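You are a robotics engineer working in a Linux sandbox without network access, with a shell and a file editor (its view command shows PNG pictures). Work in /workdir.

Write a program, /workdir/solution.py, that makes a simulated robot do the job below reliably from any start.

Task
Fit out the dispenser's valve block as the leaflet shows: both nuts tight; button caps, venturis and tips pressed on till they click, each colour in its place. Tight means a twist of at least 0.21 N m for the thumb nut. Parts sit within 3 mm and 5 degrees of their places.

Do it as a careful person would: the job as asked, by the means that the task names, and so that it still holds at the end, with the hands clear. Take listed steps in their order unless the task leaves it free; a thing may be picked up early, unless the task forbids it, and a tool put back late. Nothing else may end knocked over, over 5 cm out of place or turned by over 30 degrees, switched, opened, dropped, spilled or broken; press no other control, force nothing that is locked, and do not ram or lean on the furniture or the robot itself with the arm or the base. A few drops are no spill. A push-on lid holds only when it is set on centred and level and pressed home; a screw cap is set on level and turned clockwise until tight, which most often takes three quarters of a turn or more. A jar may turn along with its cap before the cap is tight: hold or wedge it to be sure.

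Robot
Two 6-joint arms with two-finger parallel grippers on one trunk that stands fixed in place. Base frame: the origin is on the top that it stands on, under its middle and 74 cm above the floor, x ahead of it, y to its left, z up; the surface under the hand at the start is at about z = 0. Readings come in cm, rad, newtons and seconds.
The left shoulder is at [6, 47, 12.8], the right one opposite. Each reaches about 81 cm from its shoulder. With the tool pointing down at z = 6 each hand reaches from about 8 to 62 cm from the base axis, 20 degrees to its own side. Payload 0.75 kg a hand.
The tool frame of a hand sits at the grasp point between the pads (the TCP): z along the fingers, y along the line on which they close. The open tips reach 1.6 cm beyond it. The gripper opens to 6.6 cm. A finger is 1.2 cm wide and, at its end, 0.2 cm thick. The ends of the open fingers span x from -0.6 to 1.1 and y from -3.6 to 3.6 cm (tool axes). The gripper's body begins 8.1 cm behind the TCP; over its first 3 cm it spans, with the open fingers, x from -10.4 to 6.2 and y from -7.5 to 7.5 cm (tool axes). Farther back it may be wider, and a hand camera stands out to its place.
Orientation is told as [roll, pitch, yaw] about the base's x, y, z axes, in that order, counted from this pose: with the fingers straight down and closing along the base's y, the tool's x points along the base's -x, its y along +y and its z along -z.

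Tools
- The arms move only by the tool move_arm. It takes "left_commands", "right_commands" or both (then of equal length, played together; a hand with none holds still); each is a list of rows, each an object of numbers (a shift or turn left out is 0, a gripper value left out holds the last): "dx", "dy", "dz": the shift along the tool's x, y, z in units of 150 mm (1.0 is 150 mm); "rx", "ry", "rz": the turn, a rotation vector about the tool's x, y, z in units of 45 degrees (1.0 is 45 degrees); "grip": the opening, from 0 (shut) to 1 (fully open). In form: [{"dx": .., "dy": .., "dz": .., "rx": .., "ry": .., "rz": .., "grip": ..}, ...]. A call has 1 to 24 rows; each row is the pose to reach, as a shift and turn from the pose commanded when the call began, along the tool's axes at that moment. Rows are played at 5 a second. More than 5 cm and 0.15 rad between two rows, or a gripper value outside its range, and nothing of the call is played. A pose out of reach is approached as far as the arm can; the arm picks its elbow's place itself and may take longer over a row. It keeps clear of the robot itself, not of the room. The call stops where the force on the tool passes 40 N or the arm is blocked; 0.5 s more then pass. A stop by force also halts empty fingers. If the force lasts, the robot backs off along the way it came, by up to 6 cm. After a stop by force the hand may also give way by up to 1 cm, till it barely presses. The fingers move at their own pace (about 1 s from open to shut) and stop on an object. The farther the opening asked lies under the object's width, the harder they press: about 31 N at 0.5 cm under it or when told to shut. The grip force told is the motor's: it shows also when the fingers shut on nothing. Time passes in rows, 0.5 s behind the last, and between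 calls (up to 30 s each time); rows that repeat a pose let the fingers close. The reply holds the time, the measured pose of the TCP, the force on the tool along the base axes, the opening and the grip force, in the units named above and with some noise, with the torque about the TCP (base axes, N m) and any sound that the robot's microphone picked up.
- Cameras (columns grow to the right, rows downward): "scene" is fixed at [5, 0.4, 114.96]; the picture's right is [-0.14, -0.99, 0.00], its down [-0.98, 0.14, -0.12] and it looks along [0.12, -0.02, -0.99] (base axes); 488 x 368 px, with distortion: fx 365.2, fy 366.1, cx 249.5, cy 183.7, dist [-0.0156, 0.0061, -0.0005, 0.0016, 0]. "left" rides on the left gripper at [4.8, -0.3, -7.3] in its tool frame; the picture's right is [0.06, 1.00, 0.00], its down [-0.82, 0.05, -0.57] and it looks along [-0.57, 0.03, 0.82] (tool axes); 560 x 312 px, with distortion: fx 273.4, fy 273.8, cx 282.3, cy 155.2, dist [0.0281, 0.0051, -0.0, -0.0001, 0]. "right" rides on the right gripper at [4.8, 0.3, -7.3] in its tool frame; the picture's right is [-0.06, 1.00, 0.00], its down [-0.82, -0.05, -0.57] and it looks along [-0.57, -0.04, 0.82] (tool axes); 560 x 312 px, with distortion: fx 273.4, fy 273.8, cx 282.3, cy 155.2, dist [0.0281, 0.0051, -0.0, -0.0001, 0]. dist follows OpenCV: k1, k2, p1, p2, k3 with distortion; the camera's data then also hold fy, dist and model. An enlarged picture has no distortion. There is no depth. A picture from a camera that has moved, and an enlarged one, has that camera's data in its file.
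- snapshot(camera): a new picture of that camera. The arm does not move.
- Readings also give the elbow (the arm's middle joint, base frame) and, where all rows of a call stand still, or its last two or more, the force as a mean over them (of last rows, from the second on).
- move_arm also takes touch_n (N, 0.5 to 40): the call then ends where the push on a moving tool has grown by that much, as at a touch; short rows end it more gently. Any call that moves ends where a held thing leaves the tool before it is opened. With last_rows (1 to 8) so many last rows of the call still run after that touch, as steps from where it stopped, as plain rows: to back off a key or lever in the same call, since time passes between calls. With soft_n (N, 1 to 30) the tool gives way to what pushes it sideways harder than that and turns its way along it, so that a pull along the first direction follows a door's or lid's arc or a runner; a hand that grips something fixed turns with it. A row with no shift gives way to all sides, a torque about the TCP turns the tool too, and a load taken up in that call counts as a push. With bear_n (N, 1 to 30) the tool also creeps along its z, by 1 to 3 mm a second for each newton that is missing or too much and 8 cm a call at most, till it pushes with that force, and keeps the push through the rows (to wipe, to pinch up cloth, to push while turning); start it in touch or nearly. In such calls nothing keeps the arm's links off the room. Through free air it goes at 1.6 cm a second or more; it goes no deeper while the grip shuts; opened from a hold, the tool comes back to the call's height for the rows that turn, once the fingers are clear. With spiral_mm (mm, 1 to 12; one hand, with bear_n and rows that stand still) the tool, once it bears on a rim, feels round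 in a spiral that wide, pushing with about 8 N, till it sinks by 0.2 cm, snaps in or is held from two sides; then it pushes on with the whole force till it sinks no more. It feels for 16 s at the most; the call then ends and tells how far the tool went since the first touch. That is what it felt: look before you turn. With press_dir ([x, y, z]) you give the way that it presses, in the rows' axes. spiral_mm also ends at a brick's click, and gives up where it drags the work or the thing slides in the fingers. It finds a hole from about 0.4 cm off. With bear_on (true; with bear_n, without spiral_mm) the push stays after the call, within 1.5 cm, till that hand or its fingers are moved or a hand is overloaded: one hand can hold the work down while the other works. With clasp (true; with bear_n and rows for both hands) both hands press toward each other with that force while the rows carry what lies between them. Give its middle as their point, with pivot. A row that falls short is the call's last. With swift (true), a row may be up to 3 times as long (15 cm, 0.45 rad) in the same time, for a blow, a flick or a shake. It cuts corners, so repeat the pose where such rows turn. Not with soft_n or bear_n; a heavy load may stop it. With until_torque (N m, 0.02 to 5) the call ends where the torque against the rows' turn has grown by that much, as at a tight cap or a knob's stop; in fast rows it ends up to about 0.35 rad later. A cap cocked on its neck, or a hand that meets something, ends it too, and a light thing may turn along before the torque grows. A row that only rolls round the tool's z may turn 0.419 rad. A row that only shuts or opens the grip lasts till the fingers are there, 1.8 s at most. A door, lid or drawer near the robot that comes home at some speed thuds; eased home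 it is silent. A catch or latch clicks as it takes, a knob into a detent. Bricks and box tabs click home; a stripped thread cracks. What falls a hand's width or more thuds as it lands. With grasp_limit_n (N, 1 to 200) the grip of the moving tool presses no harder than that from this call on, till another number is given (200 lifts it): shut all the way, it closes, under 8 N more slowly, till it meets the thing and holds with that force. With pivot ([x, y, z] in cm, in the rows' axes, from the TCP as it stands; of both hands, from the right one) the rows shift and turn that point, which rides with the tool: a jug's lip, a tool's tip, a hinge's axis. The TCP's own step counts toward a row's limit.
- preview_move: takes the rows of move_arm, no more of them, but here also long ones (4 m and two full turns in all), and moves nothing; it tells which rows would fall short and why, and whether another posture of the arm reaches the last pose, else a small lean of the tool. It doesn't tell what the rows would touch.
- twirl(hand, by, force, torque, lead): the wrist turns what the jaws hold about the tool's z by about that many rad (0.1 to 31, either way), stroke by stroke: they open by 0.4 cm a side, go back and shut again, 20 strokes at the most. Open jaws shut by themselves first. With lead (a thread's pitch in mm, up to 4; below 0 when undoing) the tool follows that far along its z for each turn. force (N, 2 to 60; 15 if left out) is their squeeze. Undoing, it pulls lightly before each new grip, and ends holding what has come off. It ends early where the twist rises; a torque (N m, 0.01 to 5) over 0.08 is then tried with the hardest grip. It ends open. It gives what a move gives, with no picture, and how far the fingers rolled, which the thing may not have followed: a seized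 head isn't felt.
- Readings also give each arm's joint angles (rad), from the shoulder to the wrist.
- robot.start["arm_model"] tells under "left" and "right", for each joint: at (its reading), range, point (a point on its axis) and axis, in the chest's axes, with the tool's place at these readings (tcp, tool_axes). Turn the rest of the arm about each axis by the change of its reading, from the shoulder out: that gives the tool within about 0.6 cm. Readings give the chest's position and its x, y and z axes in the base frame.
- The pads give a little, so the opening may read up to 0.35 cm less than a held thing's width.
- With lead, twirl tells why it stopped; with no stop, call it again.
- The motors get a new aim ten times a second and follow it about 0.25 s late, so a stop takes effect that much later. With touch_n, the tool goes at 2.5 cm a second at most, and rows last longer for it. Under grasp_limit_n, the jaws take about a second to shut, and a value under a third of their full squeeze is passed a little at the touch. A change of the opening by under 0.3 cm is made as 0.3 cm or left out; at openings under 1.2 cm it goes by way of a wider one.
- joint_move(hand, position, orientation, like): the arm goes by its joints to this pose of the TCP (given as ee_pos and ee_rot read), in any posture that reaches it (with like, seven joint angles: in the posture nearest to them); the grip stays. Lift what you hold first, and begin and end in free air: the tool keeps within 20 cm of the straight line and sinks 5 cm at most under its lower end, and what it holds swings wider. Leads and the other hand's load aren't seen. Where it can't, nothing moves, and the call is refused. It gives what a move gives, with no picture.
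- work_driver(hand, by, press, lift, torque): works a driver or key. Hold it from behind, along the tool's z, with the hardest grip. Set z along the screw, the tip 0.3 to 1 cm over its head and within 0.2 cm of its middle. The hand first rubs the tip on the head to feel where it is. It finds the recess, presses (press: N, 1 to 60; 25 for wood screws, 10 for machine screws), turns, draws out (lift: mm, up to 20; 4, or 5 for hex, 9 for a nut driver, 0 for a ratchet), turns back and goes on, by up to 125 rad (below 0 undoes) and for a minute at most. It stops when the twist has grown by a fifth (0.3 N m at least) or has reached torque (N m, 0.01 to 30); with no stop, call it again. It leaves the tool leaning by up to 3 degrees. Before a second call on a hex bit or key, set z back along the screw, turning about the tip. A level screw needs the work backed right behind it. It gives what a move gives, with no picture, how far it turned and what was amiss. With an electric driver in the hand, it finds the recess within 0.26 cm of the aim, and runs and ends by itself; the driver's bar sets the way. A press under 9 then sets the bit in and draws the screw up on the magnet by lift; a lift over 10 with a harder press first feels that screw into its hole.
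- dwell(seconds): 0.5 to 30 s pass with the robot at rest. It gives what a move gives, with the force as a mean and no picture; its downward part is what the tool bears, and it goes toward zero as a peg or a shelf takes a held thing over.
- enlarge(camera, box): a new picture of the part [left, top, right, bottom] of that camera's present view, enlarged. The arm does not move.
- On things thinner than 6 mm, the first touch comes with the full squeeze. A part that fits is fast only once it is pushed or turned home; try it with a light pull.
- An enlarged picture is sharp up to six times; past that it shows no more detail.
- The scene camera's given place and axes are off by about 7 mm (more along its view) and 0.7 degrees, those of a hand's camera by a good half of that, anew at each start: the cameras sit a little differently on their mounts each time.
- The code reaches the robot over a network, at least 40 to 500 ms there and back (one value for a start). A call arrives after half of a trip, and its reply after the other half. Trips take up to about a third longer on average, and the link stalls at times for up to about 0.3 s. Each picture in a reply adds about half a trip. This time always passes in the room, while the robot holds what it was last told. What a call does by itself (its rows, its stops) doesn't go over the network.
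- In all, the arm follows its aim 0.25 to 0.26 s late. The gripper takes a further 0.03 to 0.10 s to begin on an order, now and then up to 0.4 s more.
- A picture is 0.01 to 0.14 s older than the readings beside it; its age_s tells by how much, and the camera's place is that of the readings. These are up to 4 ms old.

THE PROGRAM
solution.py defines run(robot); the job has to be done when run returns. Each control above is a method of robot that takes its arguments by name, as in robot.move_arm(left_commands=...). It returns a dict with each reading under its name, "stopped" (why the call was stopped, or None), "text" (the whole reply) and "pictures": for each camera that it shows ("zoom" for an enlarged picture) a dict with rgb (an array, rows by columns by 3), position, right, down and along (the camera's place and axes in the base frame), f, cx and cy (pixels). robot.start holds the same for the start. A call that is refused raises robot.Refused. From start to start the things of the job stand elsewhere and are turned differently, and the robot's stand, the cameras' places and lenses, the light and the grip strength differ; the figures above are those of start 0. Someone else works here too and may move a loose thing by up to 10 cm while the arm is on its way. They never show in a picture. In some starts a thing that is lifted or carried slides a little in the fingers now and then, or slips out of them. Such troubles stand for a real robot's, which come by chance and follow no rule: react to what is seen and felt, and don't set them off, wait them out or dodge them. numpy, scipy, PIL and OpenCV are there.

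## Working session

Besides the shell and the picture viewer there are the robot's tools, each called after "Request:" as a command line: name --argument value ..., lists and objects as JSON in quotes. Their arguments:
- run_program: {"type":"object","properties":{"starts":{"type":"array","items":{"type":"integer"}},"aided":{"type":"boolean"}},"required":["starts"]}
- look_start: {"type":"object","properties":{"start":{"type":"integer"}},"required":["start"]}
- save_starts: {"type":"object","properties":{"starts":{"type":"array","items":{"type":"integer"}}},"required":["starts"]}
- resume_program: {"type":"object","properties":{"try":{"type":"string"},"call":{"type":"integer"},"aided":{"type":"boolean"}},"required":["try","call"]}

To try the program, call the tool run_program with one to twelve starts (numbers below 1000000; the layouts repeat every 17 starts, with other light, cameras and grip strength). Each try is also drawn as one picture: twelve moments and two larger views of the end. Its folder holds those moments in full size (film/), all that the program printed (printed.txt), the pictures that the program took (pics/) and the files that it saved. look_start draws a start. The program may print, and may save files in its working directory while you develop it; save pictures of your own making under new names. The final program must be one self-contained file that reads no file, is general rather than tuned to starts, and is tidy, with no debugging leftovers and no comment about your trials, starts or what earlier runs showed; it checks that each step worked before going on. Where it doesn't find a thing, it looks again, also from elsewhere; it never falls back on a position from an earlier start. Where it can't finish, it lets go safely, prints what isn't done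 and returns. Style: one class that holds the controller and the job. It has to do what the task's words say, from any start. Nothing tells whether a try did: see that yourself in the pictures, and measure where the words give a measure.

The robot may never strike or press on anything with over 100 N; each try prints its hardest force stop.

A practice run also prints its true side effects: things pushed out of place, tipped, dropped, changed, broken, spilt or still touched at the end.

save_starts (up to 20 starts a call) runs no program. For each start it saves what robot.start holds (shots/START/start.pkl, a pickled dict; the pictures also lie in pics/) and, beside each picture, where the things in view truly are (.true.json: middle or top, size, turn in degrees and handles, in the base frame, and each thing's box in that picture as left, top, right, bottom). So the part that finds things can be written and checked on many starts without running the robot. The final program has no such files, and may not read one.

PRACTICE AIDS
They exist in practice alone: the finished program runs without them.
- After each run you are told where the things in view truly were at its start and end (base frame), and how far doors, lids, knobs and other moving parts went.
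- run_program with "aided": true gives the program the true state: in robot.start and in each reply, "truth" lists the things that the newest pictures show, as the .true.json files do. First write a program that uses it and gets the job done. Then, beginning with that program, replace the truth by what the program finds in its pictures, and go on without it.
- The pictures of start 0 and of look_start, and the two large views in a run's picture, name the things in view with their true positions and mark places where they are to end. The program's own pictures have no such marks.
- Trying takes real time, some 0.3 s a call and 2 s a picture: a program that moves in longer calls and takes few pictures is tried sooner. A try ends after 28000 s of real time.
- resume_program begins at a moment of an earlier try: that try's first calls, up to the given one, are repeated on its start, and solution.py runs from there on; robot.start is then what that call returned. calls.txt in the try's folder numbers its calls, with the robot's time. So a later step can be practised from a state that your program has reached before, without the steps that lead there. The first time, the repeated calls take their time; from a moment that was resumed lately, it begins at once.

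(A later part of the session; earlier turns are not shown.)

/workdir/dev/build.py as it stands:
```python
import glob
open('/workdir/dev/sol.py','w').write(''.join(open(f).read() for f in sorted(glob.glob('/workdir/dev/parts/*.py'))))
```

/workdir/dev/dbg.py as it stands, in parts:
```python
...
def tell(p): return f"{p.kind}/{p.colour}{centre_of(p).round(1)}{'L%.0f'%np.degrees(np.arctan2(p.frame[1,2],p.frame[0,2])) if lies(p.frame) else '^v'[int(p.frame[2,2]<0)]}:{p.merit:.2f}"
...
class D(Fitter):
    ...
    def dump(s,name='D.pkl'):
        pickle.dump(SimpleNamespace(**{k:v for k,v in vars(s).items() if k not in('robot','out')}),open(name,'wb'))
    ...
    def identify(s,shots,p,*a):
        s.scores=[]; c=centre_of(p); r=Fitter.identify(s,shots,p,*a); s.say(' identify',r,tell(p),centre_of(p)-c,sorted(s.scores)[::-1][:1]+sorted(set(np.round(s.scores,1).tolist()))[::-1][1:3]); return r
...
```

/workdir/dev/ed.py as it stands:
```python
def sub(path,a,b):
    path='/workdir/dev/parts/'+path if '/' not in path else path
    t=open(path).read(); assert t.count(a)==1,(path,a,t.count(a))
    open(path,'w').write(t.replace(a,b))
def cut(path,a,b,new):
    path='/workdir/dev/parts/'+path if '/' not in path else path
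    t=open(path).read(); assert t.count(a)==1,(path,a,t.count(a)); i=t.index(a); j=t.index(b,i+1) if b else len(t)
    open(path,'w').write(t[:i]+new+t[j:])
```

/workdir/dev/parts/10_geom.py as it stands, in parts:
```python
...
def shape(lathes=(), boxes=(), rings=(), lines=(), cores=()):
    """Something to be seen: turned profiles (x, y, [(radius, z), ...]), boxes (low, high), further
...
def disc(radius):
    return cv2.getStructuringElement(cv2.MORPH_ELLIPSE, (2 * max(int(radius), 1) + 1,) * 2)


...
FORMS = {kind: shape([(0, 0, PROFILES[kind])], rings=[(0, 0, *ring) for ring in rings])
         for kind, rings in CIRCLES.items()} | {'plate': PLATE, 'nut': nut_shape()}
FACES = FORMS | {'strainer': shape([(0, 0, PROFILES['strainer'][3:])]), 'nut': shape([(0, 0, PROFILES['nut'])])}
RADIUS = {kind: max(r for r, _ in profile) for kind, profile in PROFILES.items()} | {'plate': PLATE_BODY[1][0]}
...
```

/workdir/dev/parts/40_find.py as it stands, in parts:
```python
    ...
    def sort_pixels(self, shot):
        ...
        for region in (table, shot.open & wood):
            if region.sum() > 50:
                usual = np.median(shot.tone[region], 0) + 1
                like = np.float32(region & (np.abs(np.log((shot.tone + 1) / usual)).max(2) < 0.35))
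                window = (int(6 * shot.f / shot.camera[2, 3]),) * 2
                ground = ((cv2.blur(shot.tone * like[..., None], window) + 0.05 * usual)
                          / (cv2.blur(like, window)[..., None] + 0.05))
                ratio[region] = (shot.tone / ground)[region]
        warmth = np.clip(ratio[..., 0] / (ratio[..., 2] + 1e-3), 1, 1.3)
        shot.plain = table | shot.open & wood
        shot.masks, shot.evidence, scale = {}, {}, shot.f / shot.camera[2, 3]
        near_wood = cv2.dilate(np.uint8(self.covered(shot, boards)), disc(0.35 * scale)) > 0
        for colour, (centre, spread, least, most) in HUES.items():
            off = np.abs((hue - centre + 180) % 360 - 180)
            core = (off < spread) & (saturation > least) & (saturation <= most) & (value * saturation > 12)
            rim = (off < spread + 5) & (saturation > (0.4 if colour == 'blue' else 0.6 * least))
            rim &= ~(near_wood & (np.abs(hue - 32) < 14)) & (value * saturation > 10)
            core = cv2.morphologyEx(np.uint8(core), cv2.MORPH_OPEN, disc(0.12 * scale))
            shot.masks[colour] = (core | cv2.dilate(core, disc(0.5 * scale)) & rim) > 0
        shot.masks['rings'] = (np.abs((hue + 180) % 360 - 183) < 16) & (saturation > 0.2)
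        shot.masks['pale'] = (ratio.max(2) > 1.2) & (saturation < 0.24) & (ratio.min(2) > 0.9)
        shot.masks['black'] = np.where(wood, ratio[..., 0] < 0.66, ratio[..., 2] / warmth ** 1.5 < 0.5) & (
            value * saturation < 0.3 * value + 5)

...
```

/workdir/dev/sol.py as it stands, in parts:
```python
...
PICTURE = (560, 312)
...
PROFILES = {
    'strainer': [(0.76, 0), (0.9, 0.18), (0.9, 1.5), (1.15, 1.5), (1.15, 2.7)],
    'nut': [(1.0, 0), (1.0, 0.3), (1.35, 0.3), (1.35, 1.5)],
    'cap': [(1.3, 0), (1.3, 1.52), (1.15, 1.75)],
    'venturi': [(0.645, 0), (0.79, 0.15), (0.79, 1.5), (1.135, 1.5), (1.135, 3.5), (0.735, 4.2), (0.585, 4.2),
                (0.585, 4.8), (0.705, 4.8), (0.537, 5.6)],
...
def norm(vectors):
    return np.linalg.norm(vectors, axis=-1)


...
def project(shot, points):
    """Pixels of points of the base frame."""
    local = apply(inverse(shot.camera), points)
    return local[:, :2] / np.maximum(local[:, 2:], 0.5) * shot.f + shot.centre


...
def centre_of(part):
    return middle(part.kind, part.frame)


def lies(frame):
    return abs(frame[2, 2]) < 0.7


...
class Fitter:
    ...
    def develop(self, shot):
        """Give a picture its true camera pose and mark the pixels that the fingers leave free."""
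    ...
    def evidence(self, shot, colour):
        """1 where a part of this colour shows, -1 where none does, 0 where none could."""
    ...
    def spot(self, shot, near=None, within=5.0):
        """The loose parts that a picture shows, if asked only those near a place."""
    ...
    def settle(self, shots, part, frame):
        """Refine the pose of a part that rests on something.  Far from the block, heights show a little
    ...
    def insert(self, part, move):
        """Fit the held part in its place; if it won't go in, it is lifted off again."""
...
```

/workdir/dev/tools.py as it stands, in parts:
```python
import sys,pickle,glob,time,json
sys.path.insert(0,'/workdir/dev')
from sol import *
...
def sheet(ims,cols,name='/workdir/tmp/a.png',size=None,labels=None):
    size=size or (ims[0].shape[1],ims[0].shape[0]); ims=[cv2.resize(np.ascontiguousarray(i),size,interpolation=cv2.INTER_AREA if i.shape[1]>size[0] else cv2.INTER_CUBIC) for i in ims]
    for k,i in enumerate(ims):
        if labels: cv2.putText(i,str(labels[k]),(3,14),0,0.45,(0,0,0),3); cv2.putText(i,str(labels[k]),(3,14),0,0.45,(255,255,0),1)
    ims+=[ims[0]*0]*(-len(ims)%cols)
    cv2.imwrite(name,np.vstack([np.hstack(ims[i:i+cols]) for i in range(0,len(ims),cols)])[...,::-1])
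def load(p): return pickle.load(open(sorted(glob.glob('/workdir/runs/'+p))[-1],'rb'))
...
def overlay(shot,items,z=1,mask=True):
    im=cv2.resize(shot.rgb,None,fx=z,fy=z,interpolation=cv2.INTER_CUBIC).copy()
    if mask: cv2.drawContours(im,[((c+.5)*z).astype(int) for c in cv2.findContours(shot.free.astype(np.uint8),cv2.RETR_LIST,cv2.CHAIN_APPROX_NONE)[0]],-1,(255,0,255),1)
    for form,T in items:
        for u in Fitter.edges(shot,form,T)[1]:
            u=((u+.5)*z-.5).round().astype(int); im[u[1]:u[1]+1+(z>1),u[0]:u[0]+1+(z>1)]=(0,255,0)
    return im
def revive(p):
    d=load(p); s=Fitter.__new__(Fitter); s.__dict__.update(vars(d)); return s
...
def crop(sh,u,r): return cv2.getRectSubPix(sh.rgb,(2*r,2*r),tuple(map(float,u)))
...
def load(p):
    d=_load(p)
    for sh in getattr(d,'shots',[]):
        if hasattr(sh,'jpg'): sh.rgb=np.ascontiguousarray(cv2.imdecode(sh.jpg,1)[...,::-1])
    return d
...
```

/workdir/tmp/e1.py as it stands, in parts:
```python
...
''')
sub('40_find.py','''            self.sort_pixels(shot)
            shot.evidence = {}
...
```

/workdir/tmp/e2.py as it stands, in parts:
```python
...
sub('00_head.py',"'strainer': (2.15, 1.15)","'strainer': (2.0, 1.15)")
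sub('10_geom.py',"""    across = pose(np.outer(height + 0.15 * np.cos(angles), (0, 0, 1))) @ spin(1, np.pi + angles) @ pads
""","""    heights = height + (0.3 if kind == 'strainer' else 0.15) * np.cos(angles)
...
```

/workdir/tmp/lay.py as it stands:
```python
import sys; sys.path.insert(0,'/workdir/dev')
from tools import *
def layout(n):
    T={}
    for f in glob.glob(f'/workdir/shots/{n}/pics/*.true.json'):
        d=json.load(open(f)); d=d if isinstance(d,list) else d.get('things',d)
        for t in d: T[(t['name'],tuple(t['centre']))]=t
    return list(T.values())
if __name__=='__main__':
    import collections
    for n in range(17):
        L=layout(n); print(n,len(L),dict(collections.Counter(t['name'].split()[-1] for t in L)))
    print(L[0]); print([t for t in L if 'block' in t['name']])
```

View /workdir/tmp/a.png

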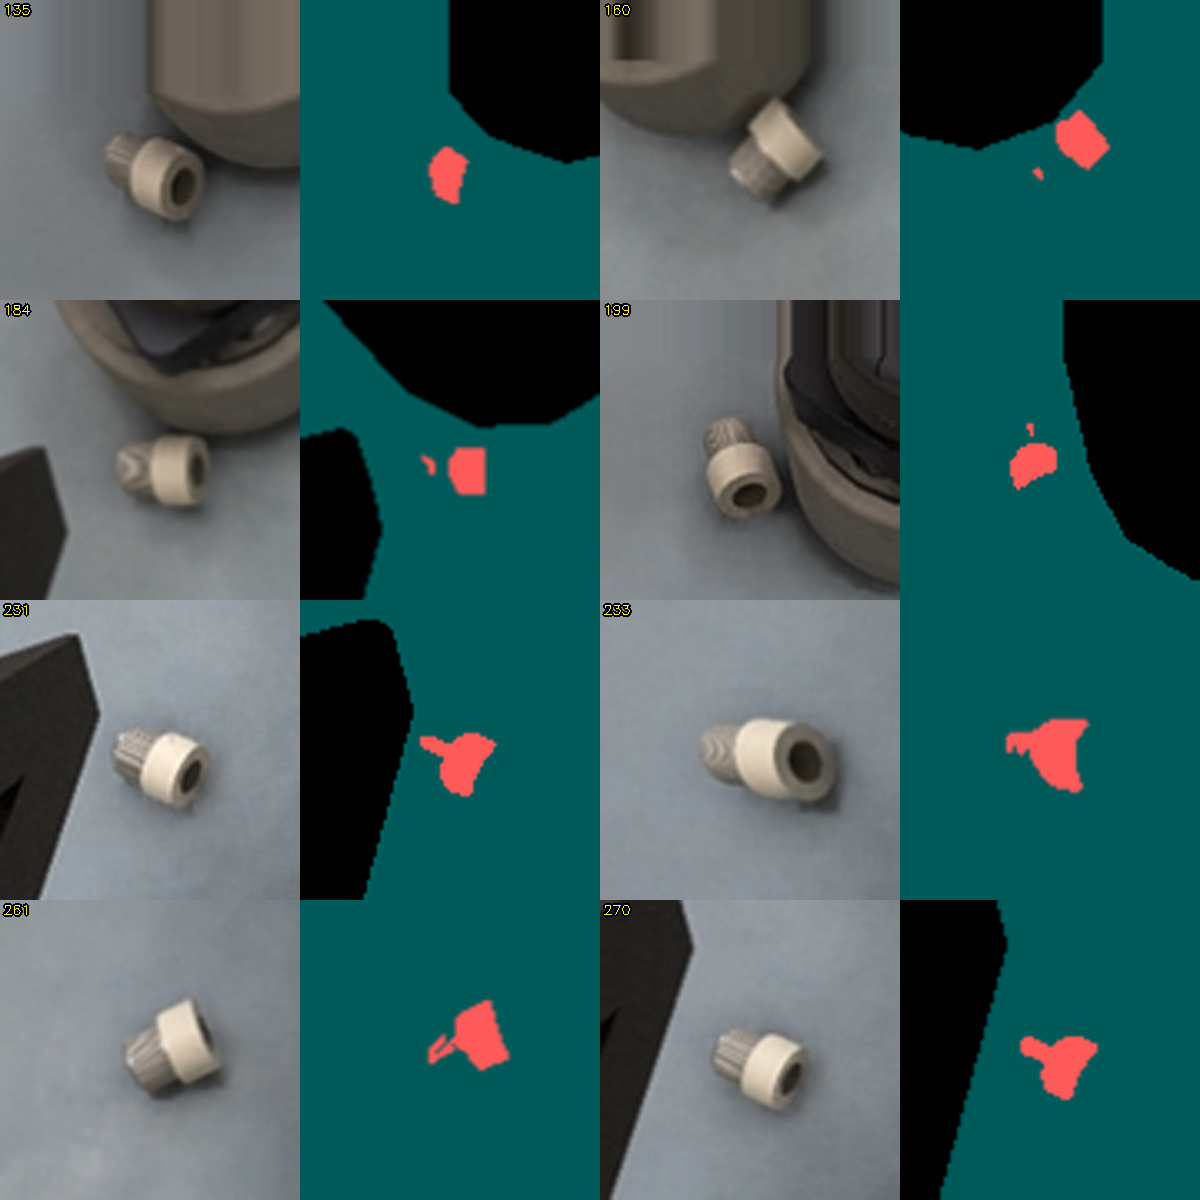

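```bash
cd /workdir && cp -r dev/parts tmp/parts_before_pale && (time python tmp/sv.py '037_start4[3579]' '037_start5[0-4]' '034_start*' 2>&1 | cut -c1-220 > tmp/sv_before.txt); cat tmp/sv_before.txt
```

```text
start43 str 82 82 81 70 | ven 86 83 83 81 | tip 87 86 86 74 | cap 91 89 85 85 | nut 79 54 
start45 str 90 86 86 84 | ven 83 83 82 81 65 | tip 90 86 86 85 | cap 89 86 85 82 | nut 83 76 
start47 str 84 83 82 79 | ven 85 80 80 78 | tip 91 90 86 84 | cap 91 88 88 82 74 | nut 82 74 
start49 str 84 82 78 76 | ven 82 82 78 77 54 | tip 87 86 86 83 | cap 88 87 84 81 | nut 79 77 
start50 str 83 81 80 80 61 | ven 87 84 78 78 | tip 87 84 84 81 | cap 89 88 85 84 | nut 77 76 
start51 str 85 83 77 75 | ven 86 84 82 75 47 | tip 89 84 84 83 | cap 85 84 78 63 | nut 78 70 
start52 str 80 79 78 76 | ven 87 83 82 81 45 | tip 89 88 82 81 | cap 89 86 82 75 | nut 80 77 
start53 str 86 78 77 76 66 | ven 89 82 80 80 | tip 88 88 83 82 | cap 89 89 86 81 | nut 73 70 
start54 str 85 75 74 58 | ven 84 84 82 80 69 | tip 88 88 85 82 | cap 92 87 84 83 | nut 82 69 
start10 str 81 80 78 77 | ven 86 85 85 81 | tip 87 85 84 82 | cap 88 86 85 81 | nut 76 57 
start11 str 85 84 83 83 | ven 86 82 79 75 | tip 85 85 84 83 | cap 88 86 85 80 | nut 77 77 
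start12 str 82 81 78 76 | ven 86 83 83 79 | tip 90 87 83 76 | cap 90 86 79 70 | nut 82 81 
start13 str 83 80 73 64 60 | ven 87 80 79 79 | tip 91 90 86 85 | cap 91 87 85 84 74 | nut 84 80 71 
start14 str 83 83 82 80 | ven 85 84 82 77 | tip 90 85 81 77 | cap 90 85 82 70 | nut 84 80 45 
start16 str 89 74 67 66 | ven 88 88 85 68 | tip 90 85 83 83 | cap 89 85 81 71 | nut 74 73 
start17 str 88 81 79 70 | ven 86 82 81 72 | tip 88 84 83 82 | cap 84 84 77 65 | nut 78 75 
start20 str 78 77 76 70 | ven 88 81 80 80 | tip 88 86 84 81 | cap 92 87 87 83 | nut 74 70 
start24 str 86 83 78 78 | ven 83 83 78 70 60 | tip 90 86 85 84 | cap 92 89 85 83 | nut 83 63 
start25 str 87 87 77 75 | ven 82 81 79 78 | tip 90 86 85 74 | cap 91 79 75 74 | nut 83 74 
start32 str 87 86 81 79 | ven 81 80 77 71 | tip 87 85 83 79 | cap 91 86 85 73 | nut 79 51 
start9 str 81 81 79 77 | ven 86 83 83 77 | tip 86 85 85 80 | cap 92 91 87 86 | nut 63 63 
real	3m30.578s
user	3m30.270s
sys	0m3.030s
```

```bash
cd /workdir && cat > tmp/ls.py <<'E'
"""collect survey shots that show lying strainers (by truth)"""
import sys; sys.path.insert(0,'/workdir/dev')
from tools import *
out=[]
for d in sorted(glob.glob('/workdir/runs/03[4-8]*')):
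    run=d.split('/')[-1]
    try: s=revive(run+'/D.pkl')
    except Exception as e: continue
    seen={}
    for sh in s.shots:
        if sh.tag!='survey' or not sh.truth: continue
        for t in sh.truth:
            if 'strainer' in t['name'] and t.get('tilt',0)>40 and t['centre'][2]<3.5:
                key=tuple(np.round(t['centre'],0)); s.develop(sh); u=project(sh,[t['centre']])[0]
                if (u>20).all() and (u<np.subtract(PICTURE,20)).all() and sh.free[int(u[1]),int(u[0])] and norm((sh.camera[:3,3]-t['centre'])[:2])<1.2*sh.camera[2,3]:
                    seen.setdefault(key,[]).append(sh.call); out.append((run,sh.call,t['centre'],t['tilt']))
    print(run,seen,flush=True)
pickle.dump(out,open('/workdir/tmp/lying.pkl','wb'))
E
time python tmp/ls.py | grep -v '{}' | sed 's/np.float64//g' | cut -c1-300
```

```text
036_start34 {((4.0), (-5.0), (1.0)): [160, 184, 199, 213, 283, 307, 322, 332, 419, 421, 452, 466, 487, 503, 505, 525, 558, 597, 599, 635, 637, 656, 701], ((14.0), (8.0), (1.0)): [256, 260, 263, 307, 322, 332, 334]}
036_start37 {((4.0), (6.0), (1.0)): [224, 226, 241, 249]}
036_start39 {((50.0), (-6.0), (1.0)): [832, 855], ((20.0), (-7.0), (1.0)): [964, 966, 980]}
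036_start42 {((5.0), (-16.0), (1.0)): [231, 233, 261, 270, 350, 378, 384, 392], ((28.0), (-10.0), (1.0)): [461, 463, 467, 469, 495, 497, 509, 511, 573, 592, 594, 632, 646, 652, 735, 747, 749, 1062, 1065, 1067, 1069, 1074, 1155, 1157, 1161, 1163, 1598, 1603, 1605, 1607, 1609, 1612, 1713, 1718]}
037_start44 {((14.0), (4.0), (1.0)): [228, 231, 233, 264, 290]}
real	0m31.180s
user	0m28.869s
sys	0m2.049s
```

```bash
cd /workdir && cat > tmp/ls2.py <<'E'
import sys; sys.path.insert(0,'/workdir/dev')
from tools import *
import dbg,itertools
C=pickle.load(open('/workdir/tmp/lying.pkl','rb')); ims=[];lab=[]
for run,g in itertools.groupby(C,key=lambda c:c[0]):
    s=revive(run+'/D.pkl'); s.parts=[]; n={}
    for _,call,at,tilt in g:
        key=tuple(np.round(at)); n[key]=n.get(key,0)+1
        if n[key]>3 or key==(28,-10,1): continue
        sh=s.develop([x for x in s.shots if x.call==call][0]); F=[p for p in s.spot(sh,np.array(at),3)]
        u=project(sh,[at])[0]
        print(run,call,at,[dbg.tell(p) for p in F])
        e=s.evidence(sh,'pale'); m=np.dstack([(e>0)*255,(e<0)*90,(e<0)*90]).astype(np.uint8)
        ims+=[crop(sh,u,36),cv2.getRectSubPix(m,(72,72),tuple(map(float,u)))]; lab+=[call,'']
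sheet(ims,8,size=(160,160),labels=lab)
E
time python tmp/ls2.py
```

```text
036_start34 160 [4.5, -5.1, 1.1] ['strainer/pale[ 5.  -5.1  1.1]L60:0.57']
036_start34 184 [4.5, -5.1, 1.1] []
036_start34 199 [4.5, -5.1, 1.1] []
036_start34 256 [13.9, 7.5, 1.1] ['strainer/pale[15.7  8.   1.1]L-150:0.57']
036_start34 260 [13.9, 7.5, 1.1] ['strainer/pale[14.6  7.4  1.2]L15:0.65']
036_start34 263 [13.9, 7.5, 1.1] ['strainer/pale[14.6  7.7  1.1]L15:0.62']
036_start37 224 [4.1, 6.1, 1.1] []
036_start37 226 [4.1, 6.1, 1.1] []
036_start37 241 [4.1, 6.1, 1.1] ['strainer/pale[4.  6.3 1.1]L-105:0.59']
036_start39 832 [49.8, -6.5, 1.4] ['strainer/pale[50.6 -5.3  1.1]L-135:0.58']
036_start39 855 [49.8, -6.5, 1.4] []
036_start39 964 [20.4, -6.7, 1.1] []
036_start39 966 [20.4, -6.7, 1.1] []
036_start39 980 [20.4, -6.7, 1.1] ['strainer/pale[20.8 -6.9  1.1]L105:0.57']
036_start42 231 [5.2, -16.1, 1.1] []
036_start42 233 [5.2, -16.1, 1.1] []
036_start42 261 [5.2, -16.1, 1.1] []
037_start44 228 [13.5, 3.7, 1.1] []
037_start44 231 [13.5, 3.7, 1.1] ['strainer/pale[12.6  4.8  1.1]L-45:0.63']
037_start44 233 [13.5, 3.7, 1.1] []
real	0m8.536s
user	0m7.912s
sys	0m0.876s
```

View /workdir/tmp/a.png

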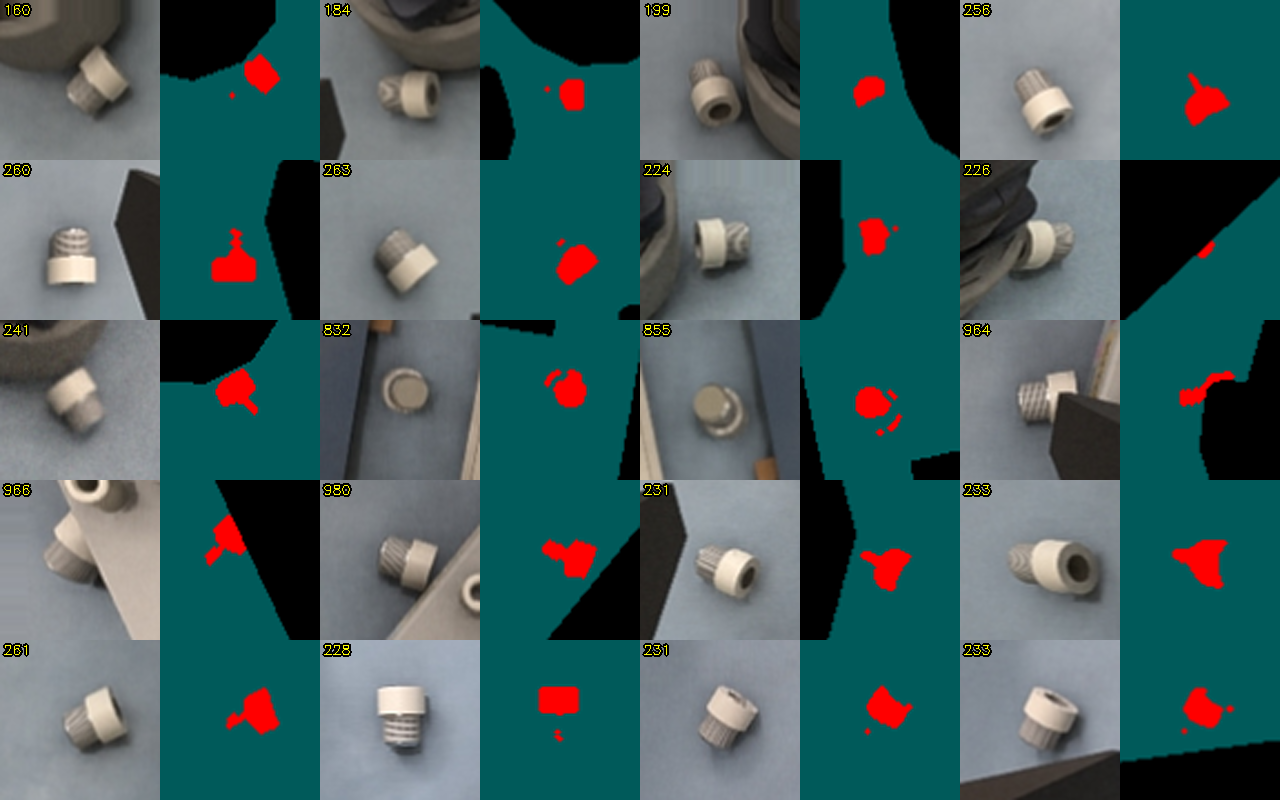

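```bash
cd /workdir && python - <<'E'
import sys; sys.path.insert(0,'dev')
from ed import *
sub('40_find.py',"""        shot.masks['pale'] = (ratio.max(2) > 1.2) & (saturation < 0.24) & (ratio.min(2) > 0.9)
""","""        lit = np.uint8((ratio.max(2) > 1.2) & (saturation < 0.24) & (ratio.min(2) > 0.9))
        greyer = np.where(wood, tint < 0.88, tint > 1.12) & (saturation < 0.24) & (ratio.max(2) > 0.6)
        near_lit = cv2.dilate(cv2.morphologyEx(lit, cv2.MORPH_OPEN, disc(0.25 * scale)), disc(1.7 * scale))
        shot.masks['pale'] = (lit | near_lit & greyer) > 0
""")
sub('40_find.py',"""        warmth = np.clip(ratio[..., 0] / (ratio[..., 2] + 1e-3), 1, 1.3)
""","""        tint = ratio[..., 0] / (ratio[..., 2] + 1e-3)
""")
sub('40_find.py',"ratio[..., 2] / warmth ** 1.5 < 0.5","ratio[..., 2] / tint.clip(1, 1.3) ** 1.5 < 0.5")
sub('10_geom.py',"FACES = FORMS | {'strainer': shape([(0, 0, PROFILES['strainer'][3:])]), 'nut': shape([(0, 0, PROFILES['nut'])])}","FACES = FORMS | {'nut': shape([(0, 0, PROFILES['nut'])])}")
E
python dev/build.py; time python tmp/ls2.py
```

```text
036_start34 160 [4.5, -5.1, 1.1] ['strainer/pale[ 5.7 -5.1  1.4]^:0.74']
036_start34 184 [4.5, -5.1, 1.1] ['strainer/pale[ 5.8 -5.1  1.4]^:0.77']
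036_start34 199 [4.5, -5.1, 1.1] ['strainer/pale[ 5.7 -4.6  1.4]^:0.86']
036_start34 256 [13.9, 7.5, 1.1] ['strainer/pale[15.   7.4  1.4]^:0.75']
036_start34 260 [13.9, 7.5, 1.1] ['strainer/pale[14.9  7.2  1.4]^:0.78']
036_start34 263 [13.9, 7.5, 1.1] ['strainer/pale[14.9  7.5  1.1]L15:0.71']
036_start37 224 [4.1, 6.1, 1.1] ['strainer/pale[4.7 5.7 1.4]^:0.65']
036_start37 226 [4.1, 6.1, 1.1] []
036_start37 241 [4.1, 6.1, 1.1] ['strainer/pale[4.5 6.  1.4]^:0.75']
036_start39 832 [49.8, -6.5, 1.4] ['strainer/pale[49.8 -5.9  1.4]^:0.87']
036_start39 855 [49.8, -6.5, 1.4] ['strainer/pale[49.7 -5.7  1.4]^:0.82']
036_start39 964 [20.4, -6.7, 1.1] ['strainer/pale[20.6 -6.6  1.4]^:0.63']
036_start39 966 [20.4, -6.7, 1.1] []
036_start39 980 [20.4, -6.7, 1.1] ['strainer/pale[20.8 -6.7  1.4]^:0.76']
036_start42 231 [5.2, -16.1, 1.1] ['strainer/pale[  6.1 -15.9   1.4]^:0.73']
036_start42 233 [5.2, -16.1, 1.1] ['strainer/pale[  5.7 -16.    1.1]L30:0.65']
036_start42 261 [5.2, -16.1, 1.1] ['strainer/pale[  6.3 -16.2   1.4]^:0.74']
037_start44 228 [13.5, 3.7, 1.1] ['strainer/pale[13.6  3.9  1.4]^:0.81']
037_start44 231 [13.5, 3.7, 1.1] ['strainer/pale[13.4  4.4  1.4]^:0.77']
037_start44 233 [13.5, 3.7, 1.1] ['strainer/pale[13.6  4.1  1.1]L135:0.72']
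real	0m8.562s
user	0m7.972s
sys	0m0.848s
```

View /workdir/tmp/a.png

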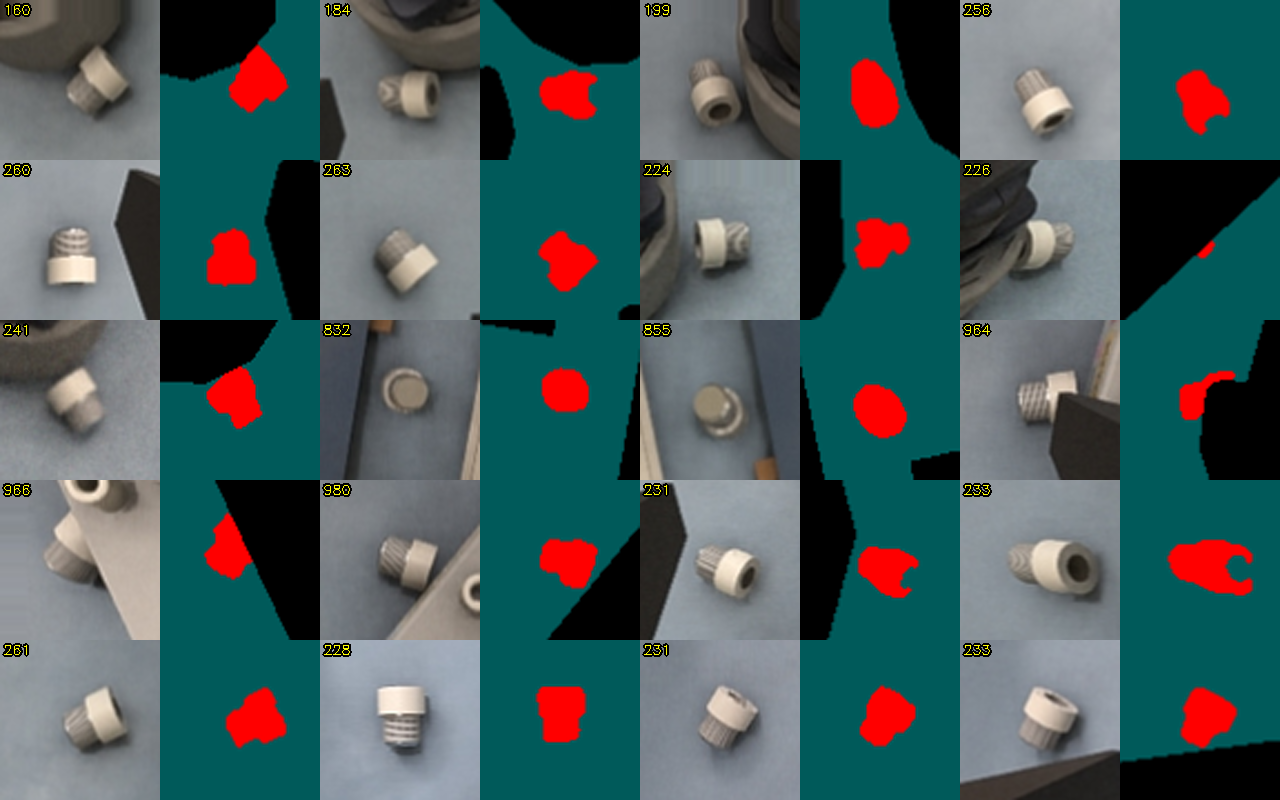

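```bash
cd /workdir && cat tmp/idc.py; (python tmp/sv.py '037_start4[3579]' '037_start5[0-4]' '034_start*' 2>&1 | cut -c1-220 > tmp/sv_after.txt); cut -d'|' -f1 tmp/sv_after.txt | paste - <(cut -d'|' -f1 tmp/sv_before.txt); grep MISS tmp/sv_after.txt
```

```text
# replay identify on all examine cases; compare stance with what the run concluded
import sys,re,os; sys.path.insert(0,'/workdir/dev'); sys.path.insert(0,'/workdir/tmp')
from tools import *
import dbg
from id import cases
for run in sys.argv[1:]:
    L=open(f'/workdir/runs/{run}/log.txt').read().splitlines(); n=0; T=0; gapsv=[]
    for call,s,p,shots in cases(run):
        if n>26: break
        for q in s.parts: q.trail=[]
        was=[l for l in L if 'identify' in l and f'[{shots[-1].call} ' in l and p.kind+'/'+p.colour in l]
        c=centre_of(p); was=sorted(was,key=lambda l:norm(np.array(re.search(r'\w\[([^\]]*)\]',l)[1].split(),float)-c))[:1]
        F=[]; st=s.settle
        def rec(*a): f=st(*a); F.append(f); return f
        s.settle=rec; t=time.time(); ok=s.identify(shots,p); T+=time.time()-t; n+=1
        F.sort(key=lambda f:-f.merit); alt=[f for f in F if f.frame[:3,2]@F[0].frame[:3,2]<0.8]
        new=dbg.tell(p); old=was[0].split('identify')[1].split() if was else None
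        ost=was and re.search(r'\]([L^v][-\d]*):',was[0])[1]; nst=re.search(r'\]([L^v][-\d]*):',new)[1]
        same=was and ost[0]==nst[0] and (ost[0]!='L' or abs((int(ost[1:])-int(nst[1:])+180)%360-180)<12) and (old[0]=='True')==ok
        if not same or (ok and alt and F[0].merit-alt[0].merit<0.08 and p.kind not in('cap','plate')) or F[0].merit<0.78: print(run[4:],call,ok,new,'was',old and old[0],ost,round(F[0].merit,2),alt and round(alt[0].merit,2))
    print(run,n,'%.1fs'%(T/n))
start43 str 90 89 87 83 	start43 str 82 82 81 70 
start45 str 90 89 89 86 	start45 str 90 86 86 84 
start47 str 89 88 87 85 	start47 str 84 83 82 79 
start49 str 91 89 88 85 	start49 str 84 82 78 76 
start50 str 89 89 85 83 	start50 str 83 81 80 80 61 
start51 str 89 88 85 85 	start51 str 85 83 77 75 
start52 str 85 84 83 83 	start52 str 80 79 78 76 
start53 str 89 86 86 82 65 	start53 str 86 78 77 76 66 
start54 str 89 86 83 78 	start54 str 85 75 74 58 
start10 str 89 88 86 84 	start10 str 81 80 78 77 
start11 str 91 89 89 88 	start11 str 85 84 83 83 
start12 str 88 87 85 84 	start12 str 82 81 78 76 
start13 str 90 86 83 81 63 	start13 str 83 80 73 64 60 
start14 str 89 88 88 86 	start14 str 83 83 82 80 
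start16 str 88 84 84 83 	start16 str 89 74 67 66 
start17 str 91 87 87 74 	start17 str 88 81 79 70 
start20 str 86 84 84 82 	start20 str 78 77 76 70 
start24 str 89 88 87 86 	start24 str 86 83 78 78 
start25 str 90 87 87 82 	start25 str 87 87 77 75 
start32 str 89 87 87 83 	start32 str 87 86 81 79 
start9 str 87 86 86 84 	start9 str 81 81 79 77 
```

```bash
cd /workdir && cat > tmp/ls3.py <<'E'
import sys; sys.path.insert(0,'/workdir/dev')
from tools import *
import dbg,itertools,copy
ims=[];lab=[]
C=pickle.load(open('/workdir/tmp/lying.pkl','rb'))
for run in ['036_start34','036_start37','036_start39','036_start42','037_start44']:
    s=revive(run+'/D.pkl'); n={}
    for i,sh in enumerate(s.shots):
        if sh.tag not in('survey','examine strainer') or not sh.truth or sh.f>400: continue
        for t in sh.truth:
            if 'strainer' in t['name'] and t.get('tilt',0)>40 and t['centre'][2]<3.5:
                at=t['centre']; key=(sh.tag,)+tuple(np.round(at,0)); s.develop(sh); u=project(sh,[at])[0]
                if key[1:]==(28,-10,1) or not((u>20).all() and (u<np.subtract(PICTURE,20)).all() and sh.free[int(u[1]),int(u[0])] and norm((sh.camera[:3,3]-at)[:2])<1.2*sh.camera[2,3]): continue
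                n[key]=n.get(key,0)+1
                if n[key]>3: continue
                s.parts=[]; F=s.spot(sh,np.array(at),3)
                if not F: print(run,sh.call,'none'); continue
                p=F[0]; s.parts=[p]; shots=[sh]+([s.develop(s.shots[i+1])] if s.shots[i+1].f>400 else [])
                a=dbg.tell(p); t0=time.time(); ok=s.identify(shots,p,0.3); sc=s.settle(shots,p,p.frame).score
                print(run,sh.call,sh.tag[:3],a,'->',dbg.tell(p),round(sc,2),'true',t['tilt'],t['yaw'],'%.1fs'%(time.time()-t0))
                x=shots[-1]; u=project(x,[centre_of(p)])[0]; r=int(2.8*x.f/norm(x.camera[:3,3]-at)); z=3
                ims.append(cv2.getRectSubPix(overlay(x,[(FORMS['strainer'],s.settle(shots,p,p.frame).frame)],z,False),(2*r*z,2*r*z),tuple(map(float,u*z)))); lab.append(sh.call)
sheet(ims,7,size=(180,180),labels=lab)
E
python tmp/ls3.py
```

```text
036_start34 160 sur strainer/pale[ 5.7 -5.1  1.4]^:0.74 -> strainer/pale[ 5.4 -5.2  1.1]L54:0.74 0.91 true 81 150.0 0.2s
036_start34 184 sur strainer/pale[ 5.8 -5.1  1.4]^:0.77 -> strainer/pale[ 5.4 -5.1  1.1]L55:0.77 0.9 true 81 150.0 0.2s
036_start34 199 sur strainer/pale[ 5.7 -4.6  1.4]^:0.86 -> strainer/pale[ 5.3 -5.1  1.1]L56:0.86 0.92 true 81 150.0 0.2s
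036_start34 256 sur strainer/pale[15.   7.4  1.4]^:0.75 -> strainer/pale[14.8  7.5  1.1]L17:0.75 0.9 true 82 87.0 0.2s
036_start34 260 sur strainer/pale[14.9  7.2  1.4]^:0.78 -> strainer/pale[14.8  7.3  1.1]L24:0.78 0.96 true 82 87.0 0.2s
036_start34 263 sur strainer/pale[14.9  7.5  1.1]L15:0.71 -> strainer/pale[14.8  7.3  1.1]L22:0.71 0.93 true 82 87.0 0.2s
036_start34 371 exa strainer/pale[15.   7.1  1.3]^:0.75 -> strainer/pale[14.7  7.3  1.2]L21:0.75 0.91 true 82 87.0 0.7s
036_start37 224 sur strainer/pale[4.7 5.7 1.4]^:0.65 -> strainer/pale[4.3 6.1 1.1]L-112:0.65 0.9 true 81 -17.0 0.2s
036_start37 226 none
036_start37 241 sur strainer/pale[4.5 6.  1.4]^:0.75 -> strainer/pale[4.2 6.2 1.1]L-114:0.75 0.82 true 81 -17.0 0.2s
036_start37 293 exa strainer/pale[4.3 6.1 1.2]L-105:0.76 -> strainer/pale[4.4 6.2 1.2]L-113:0.76 0.87 true 81 -17.0 0.6s
036_start37 323 exa strainer/pale[14.1  3.8  1.3]^:0.82 -> strainer/pale[14.1  3.8  1.2]L-115:0.82 0.78 true 81 -19.0 0.6s
036_start39 816 exa strainer/pale[50.  -6.1  1.4]v:0.76 -> strainer/pale[50.1 -6.1  1.4]v:0.76 0.86 true 180 -47.0 0.4s
036_start39 832 sur strainer/pale[49.8 -5.9  1.4]^:0.87 -> strainer/pale[50.  -6.   1.4]v:0.87 0.88 true 180 -47.0 0.1s
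036_start39 855 sur strainer/pale[49.7 -5.7  1.4]^:0.82 -> strainer/pale[49.9 -6.   1.4]v:0.82 0.85 true 180 -47.0 0.2s
036_start39 876 none
036_start39 889 exa strainer/pale[50.2 -6.3  1.3]^:0.84 -> strainer/pale[50.  -6.   1.3]v:0.84 0.87 true 180 -47.0 0.6s
036_start39 964 sur strainer/pale[20.6 -6.6  1.4]^:0.63 -> strainer/pale[21.1 -6.8  1.1]L126:0.63 0.86 true 82 -45.0 0.2s
036_start39 966 none
036_start39 980 sur strainer/pale[20.8 -6.7  1.4]^:0.76 -> strainer/pale[20.6 -6.6  1.2]L21:0.76 0.82 true 82 -45.0 0.2s
036_start39 1018 exa strainer/pale[20.6 -6.6  1.3]^:0.81 -> strainer/pale[20.7 -6.6  1.2]L21:0.81 0.81 true 82 -45.0 0.6s
036_start39 1041 exa strainer/pale[ 13.6 -25.9   1.3]^:0.73 -> strainer/pale[ 13.4 -25.6   1.2]L-25:0.73 0.94 true 81 -109.0 0.7s
036_start42 231 sur strainer/pale[  6.1 -15.9   1.4]^:0.73 -> strainer/pale[  5.7 -16.    1.1]L31:0.73 0.79 true 81 117.0 0.2s
036_start42 233 sur strainer/pale[  5.7 -16.    1.1]L30:0.65 -> strainer/pale[  5.7 -16.    1.1]L35:0.65 0.92 true 81 117.0 0.2s
036_start42 261 sur strainer/pale[  6.3 -16.2   1.4]^:0.74 -> strainer/pale[  5.9 -16.1   1.1]L35:0.74 0.78 true 81 117.0 0.2s
036_start42 430 exa strainer/pale[  6.  -16.2   1.3]^:0.78 -> strainer/pale[  5.9 -16.1   1.2]L34:0.78 0.86 true 81 117.0 0.6s
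037_start44 228 sur strainer/pale[13.6  3.9  1.4]^:0.81 -> strainer/pale[13.4  3.8  1.1]L132:0.81 0.86 true 82 -137.0 0.2s
037_start44 231 sur strainer/pale[13.4  4.4  1.4]^:0.77 -> strainer/pale[13.4  3.9  1.1]L127:0.77 0.81 true 82 -137.0 0.2s
037_start44 233 sur strainer/pale[13.6  4.1  1.1]L135:0.72 -> strainer/pale[13.7  4.   1.1]L134:0.72 0.94 true 82 -137.0 0.2s
037_start44 308 exa strainer/pale[13.5  3.9  1.2]L135:0.76 -> strainer/pale[13.5  3.9  1.2]L134:0.76 0.95 true 82 -137.0 0.7s
```

View /workdir/tmp/a.png

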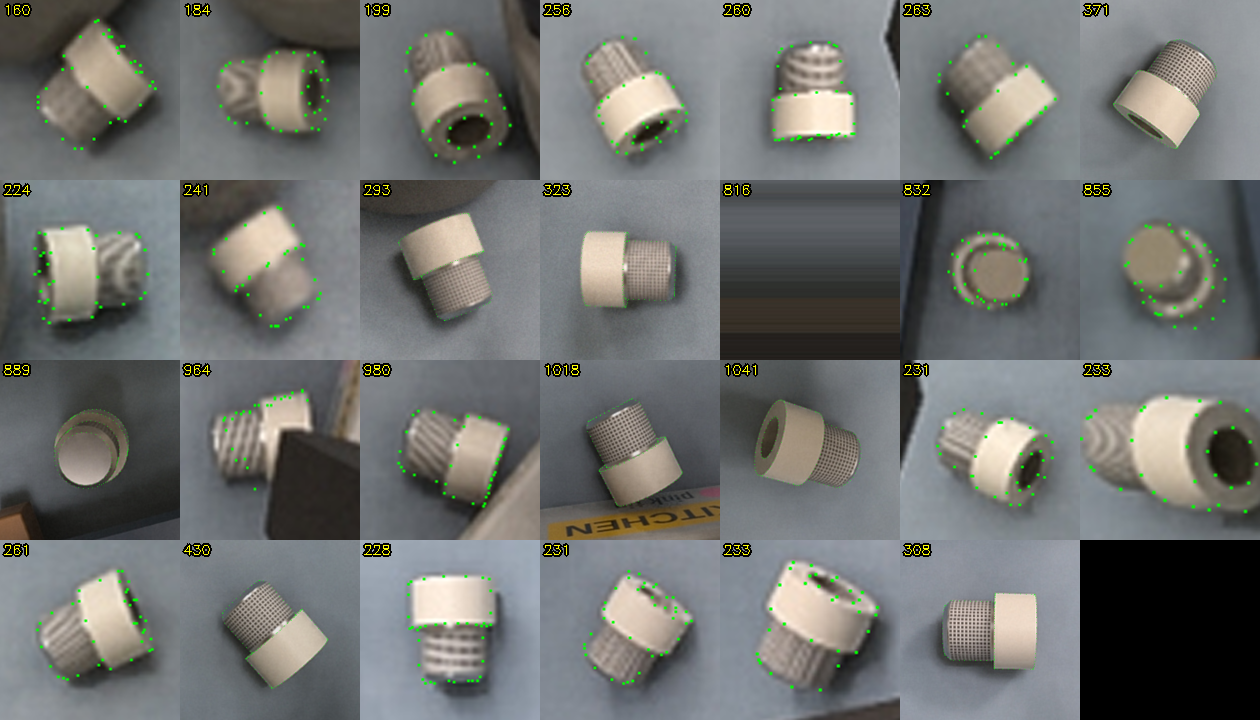

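```bash
cd /workdir && cat > tmp/ls4.py <<'E'
import sys; sys.path.insert(0,'/workdir/dev')
from tools import *
import dbg
ims=[];lab=[]
for d in sorted(glob.glob('/workdir/runs/037*'))+sorted(glob.glob('/workdir/runs/034*')):
    run=d.split('/')[-1]
    try: s=revive(run+'/D.pkl')
    except Exception: continue
    s.parts=[]; out=[]
    for sh in s.shots:
        if sh.tag=='examine strainer' and sh.f<400:
            s.develop(sh); F=[p for p in s.spot(sh) if p.kind=='strainer']
            out.append(' '.join('%d%s'%(100*p.merit,'L' if lies(p.frame) else '') for p in F))
            if len(out)==1 and len(ims)<16:
                e=s.evidence(sh,'pale'); im=sh.rgb.copy(); cv2.drawContours(im,cv2.findContours(np.uint8(e>0),cv2.RETR_LIST,cv2.CHAIN_APPROX_NONE)[0],-1,(255,0,0),1); ims.append(im); lab.append(run)
    print(run,' | '.join(out),flush=True)
sheet(ims,4,size=(400,223),labels=lab)
E
python tmp/ls4.py
```

```text
037_start43 74 95 | 97 | 76 | 96 | 93
037_start44 95 | 87 97 | 94 | 95 | 75L
037_start45 82 95 | 64 93 | 96 | 95
037_start47 94 67 | 95 | 94 | 94
037_start49 95 | 95 | 89 | 96
037_start50 93 | 90 | 91 | 95
037_start51 95 | 94 | 94 | 96
037_start52 68 97 | 92 | 95 | 82
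037_start53 90 | 92 | 95 | 96 | 95
037_start54 96 | 94 | 92 | 71 | 
034_start10 85 97 | 66 | 95 | 94 | 96
034_start11 60 95 | 95 | 94 | 70 93
034_start12 89 94 | 95 | 95 |  | 95
034_start13 94 | 96 | 64 94 |  |  | 95
034_start14 66 96 | 96 | 66L 94 | 97 73 | 97 | 97
034_start16 90 | 69 92 |  | 95 | 93
034_start17 94 | 96 | 96 | 64 | 94
034_start20 95 | 95 | 93 | 93
034_start24 93 | 95 | 96 | 95
034_start25 93 | 94 | 96 | 95
034_start32 94 66 | 93 | 85 | 94
034_start9 70 96 | 75 95 94 | 95 | 93
```

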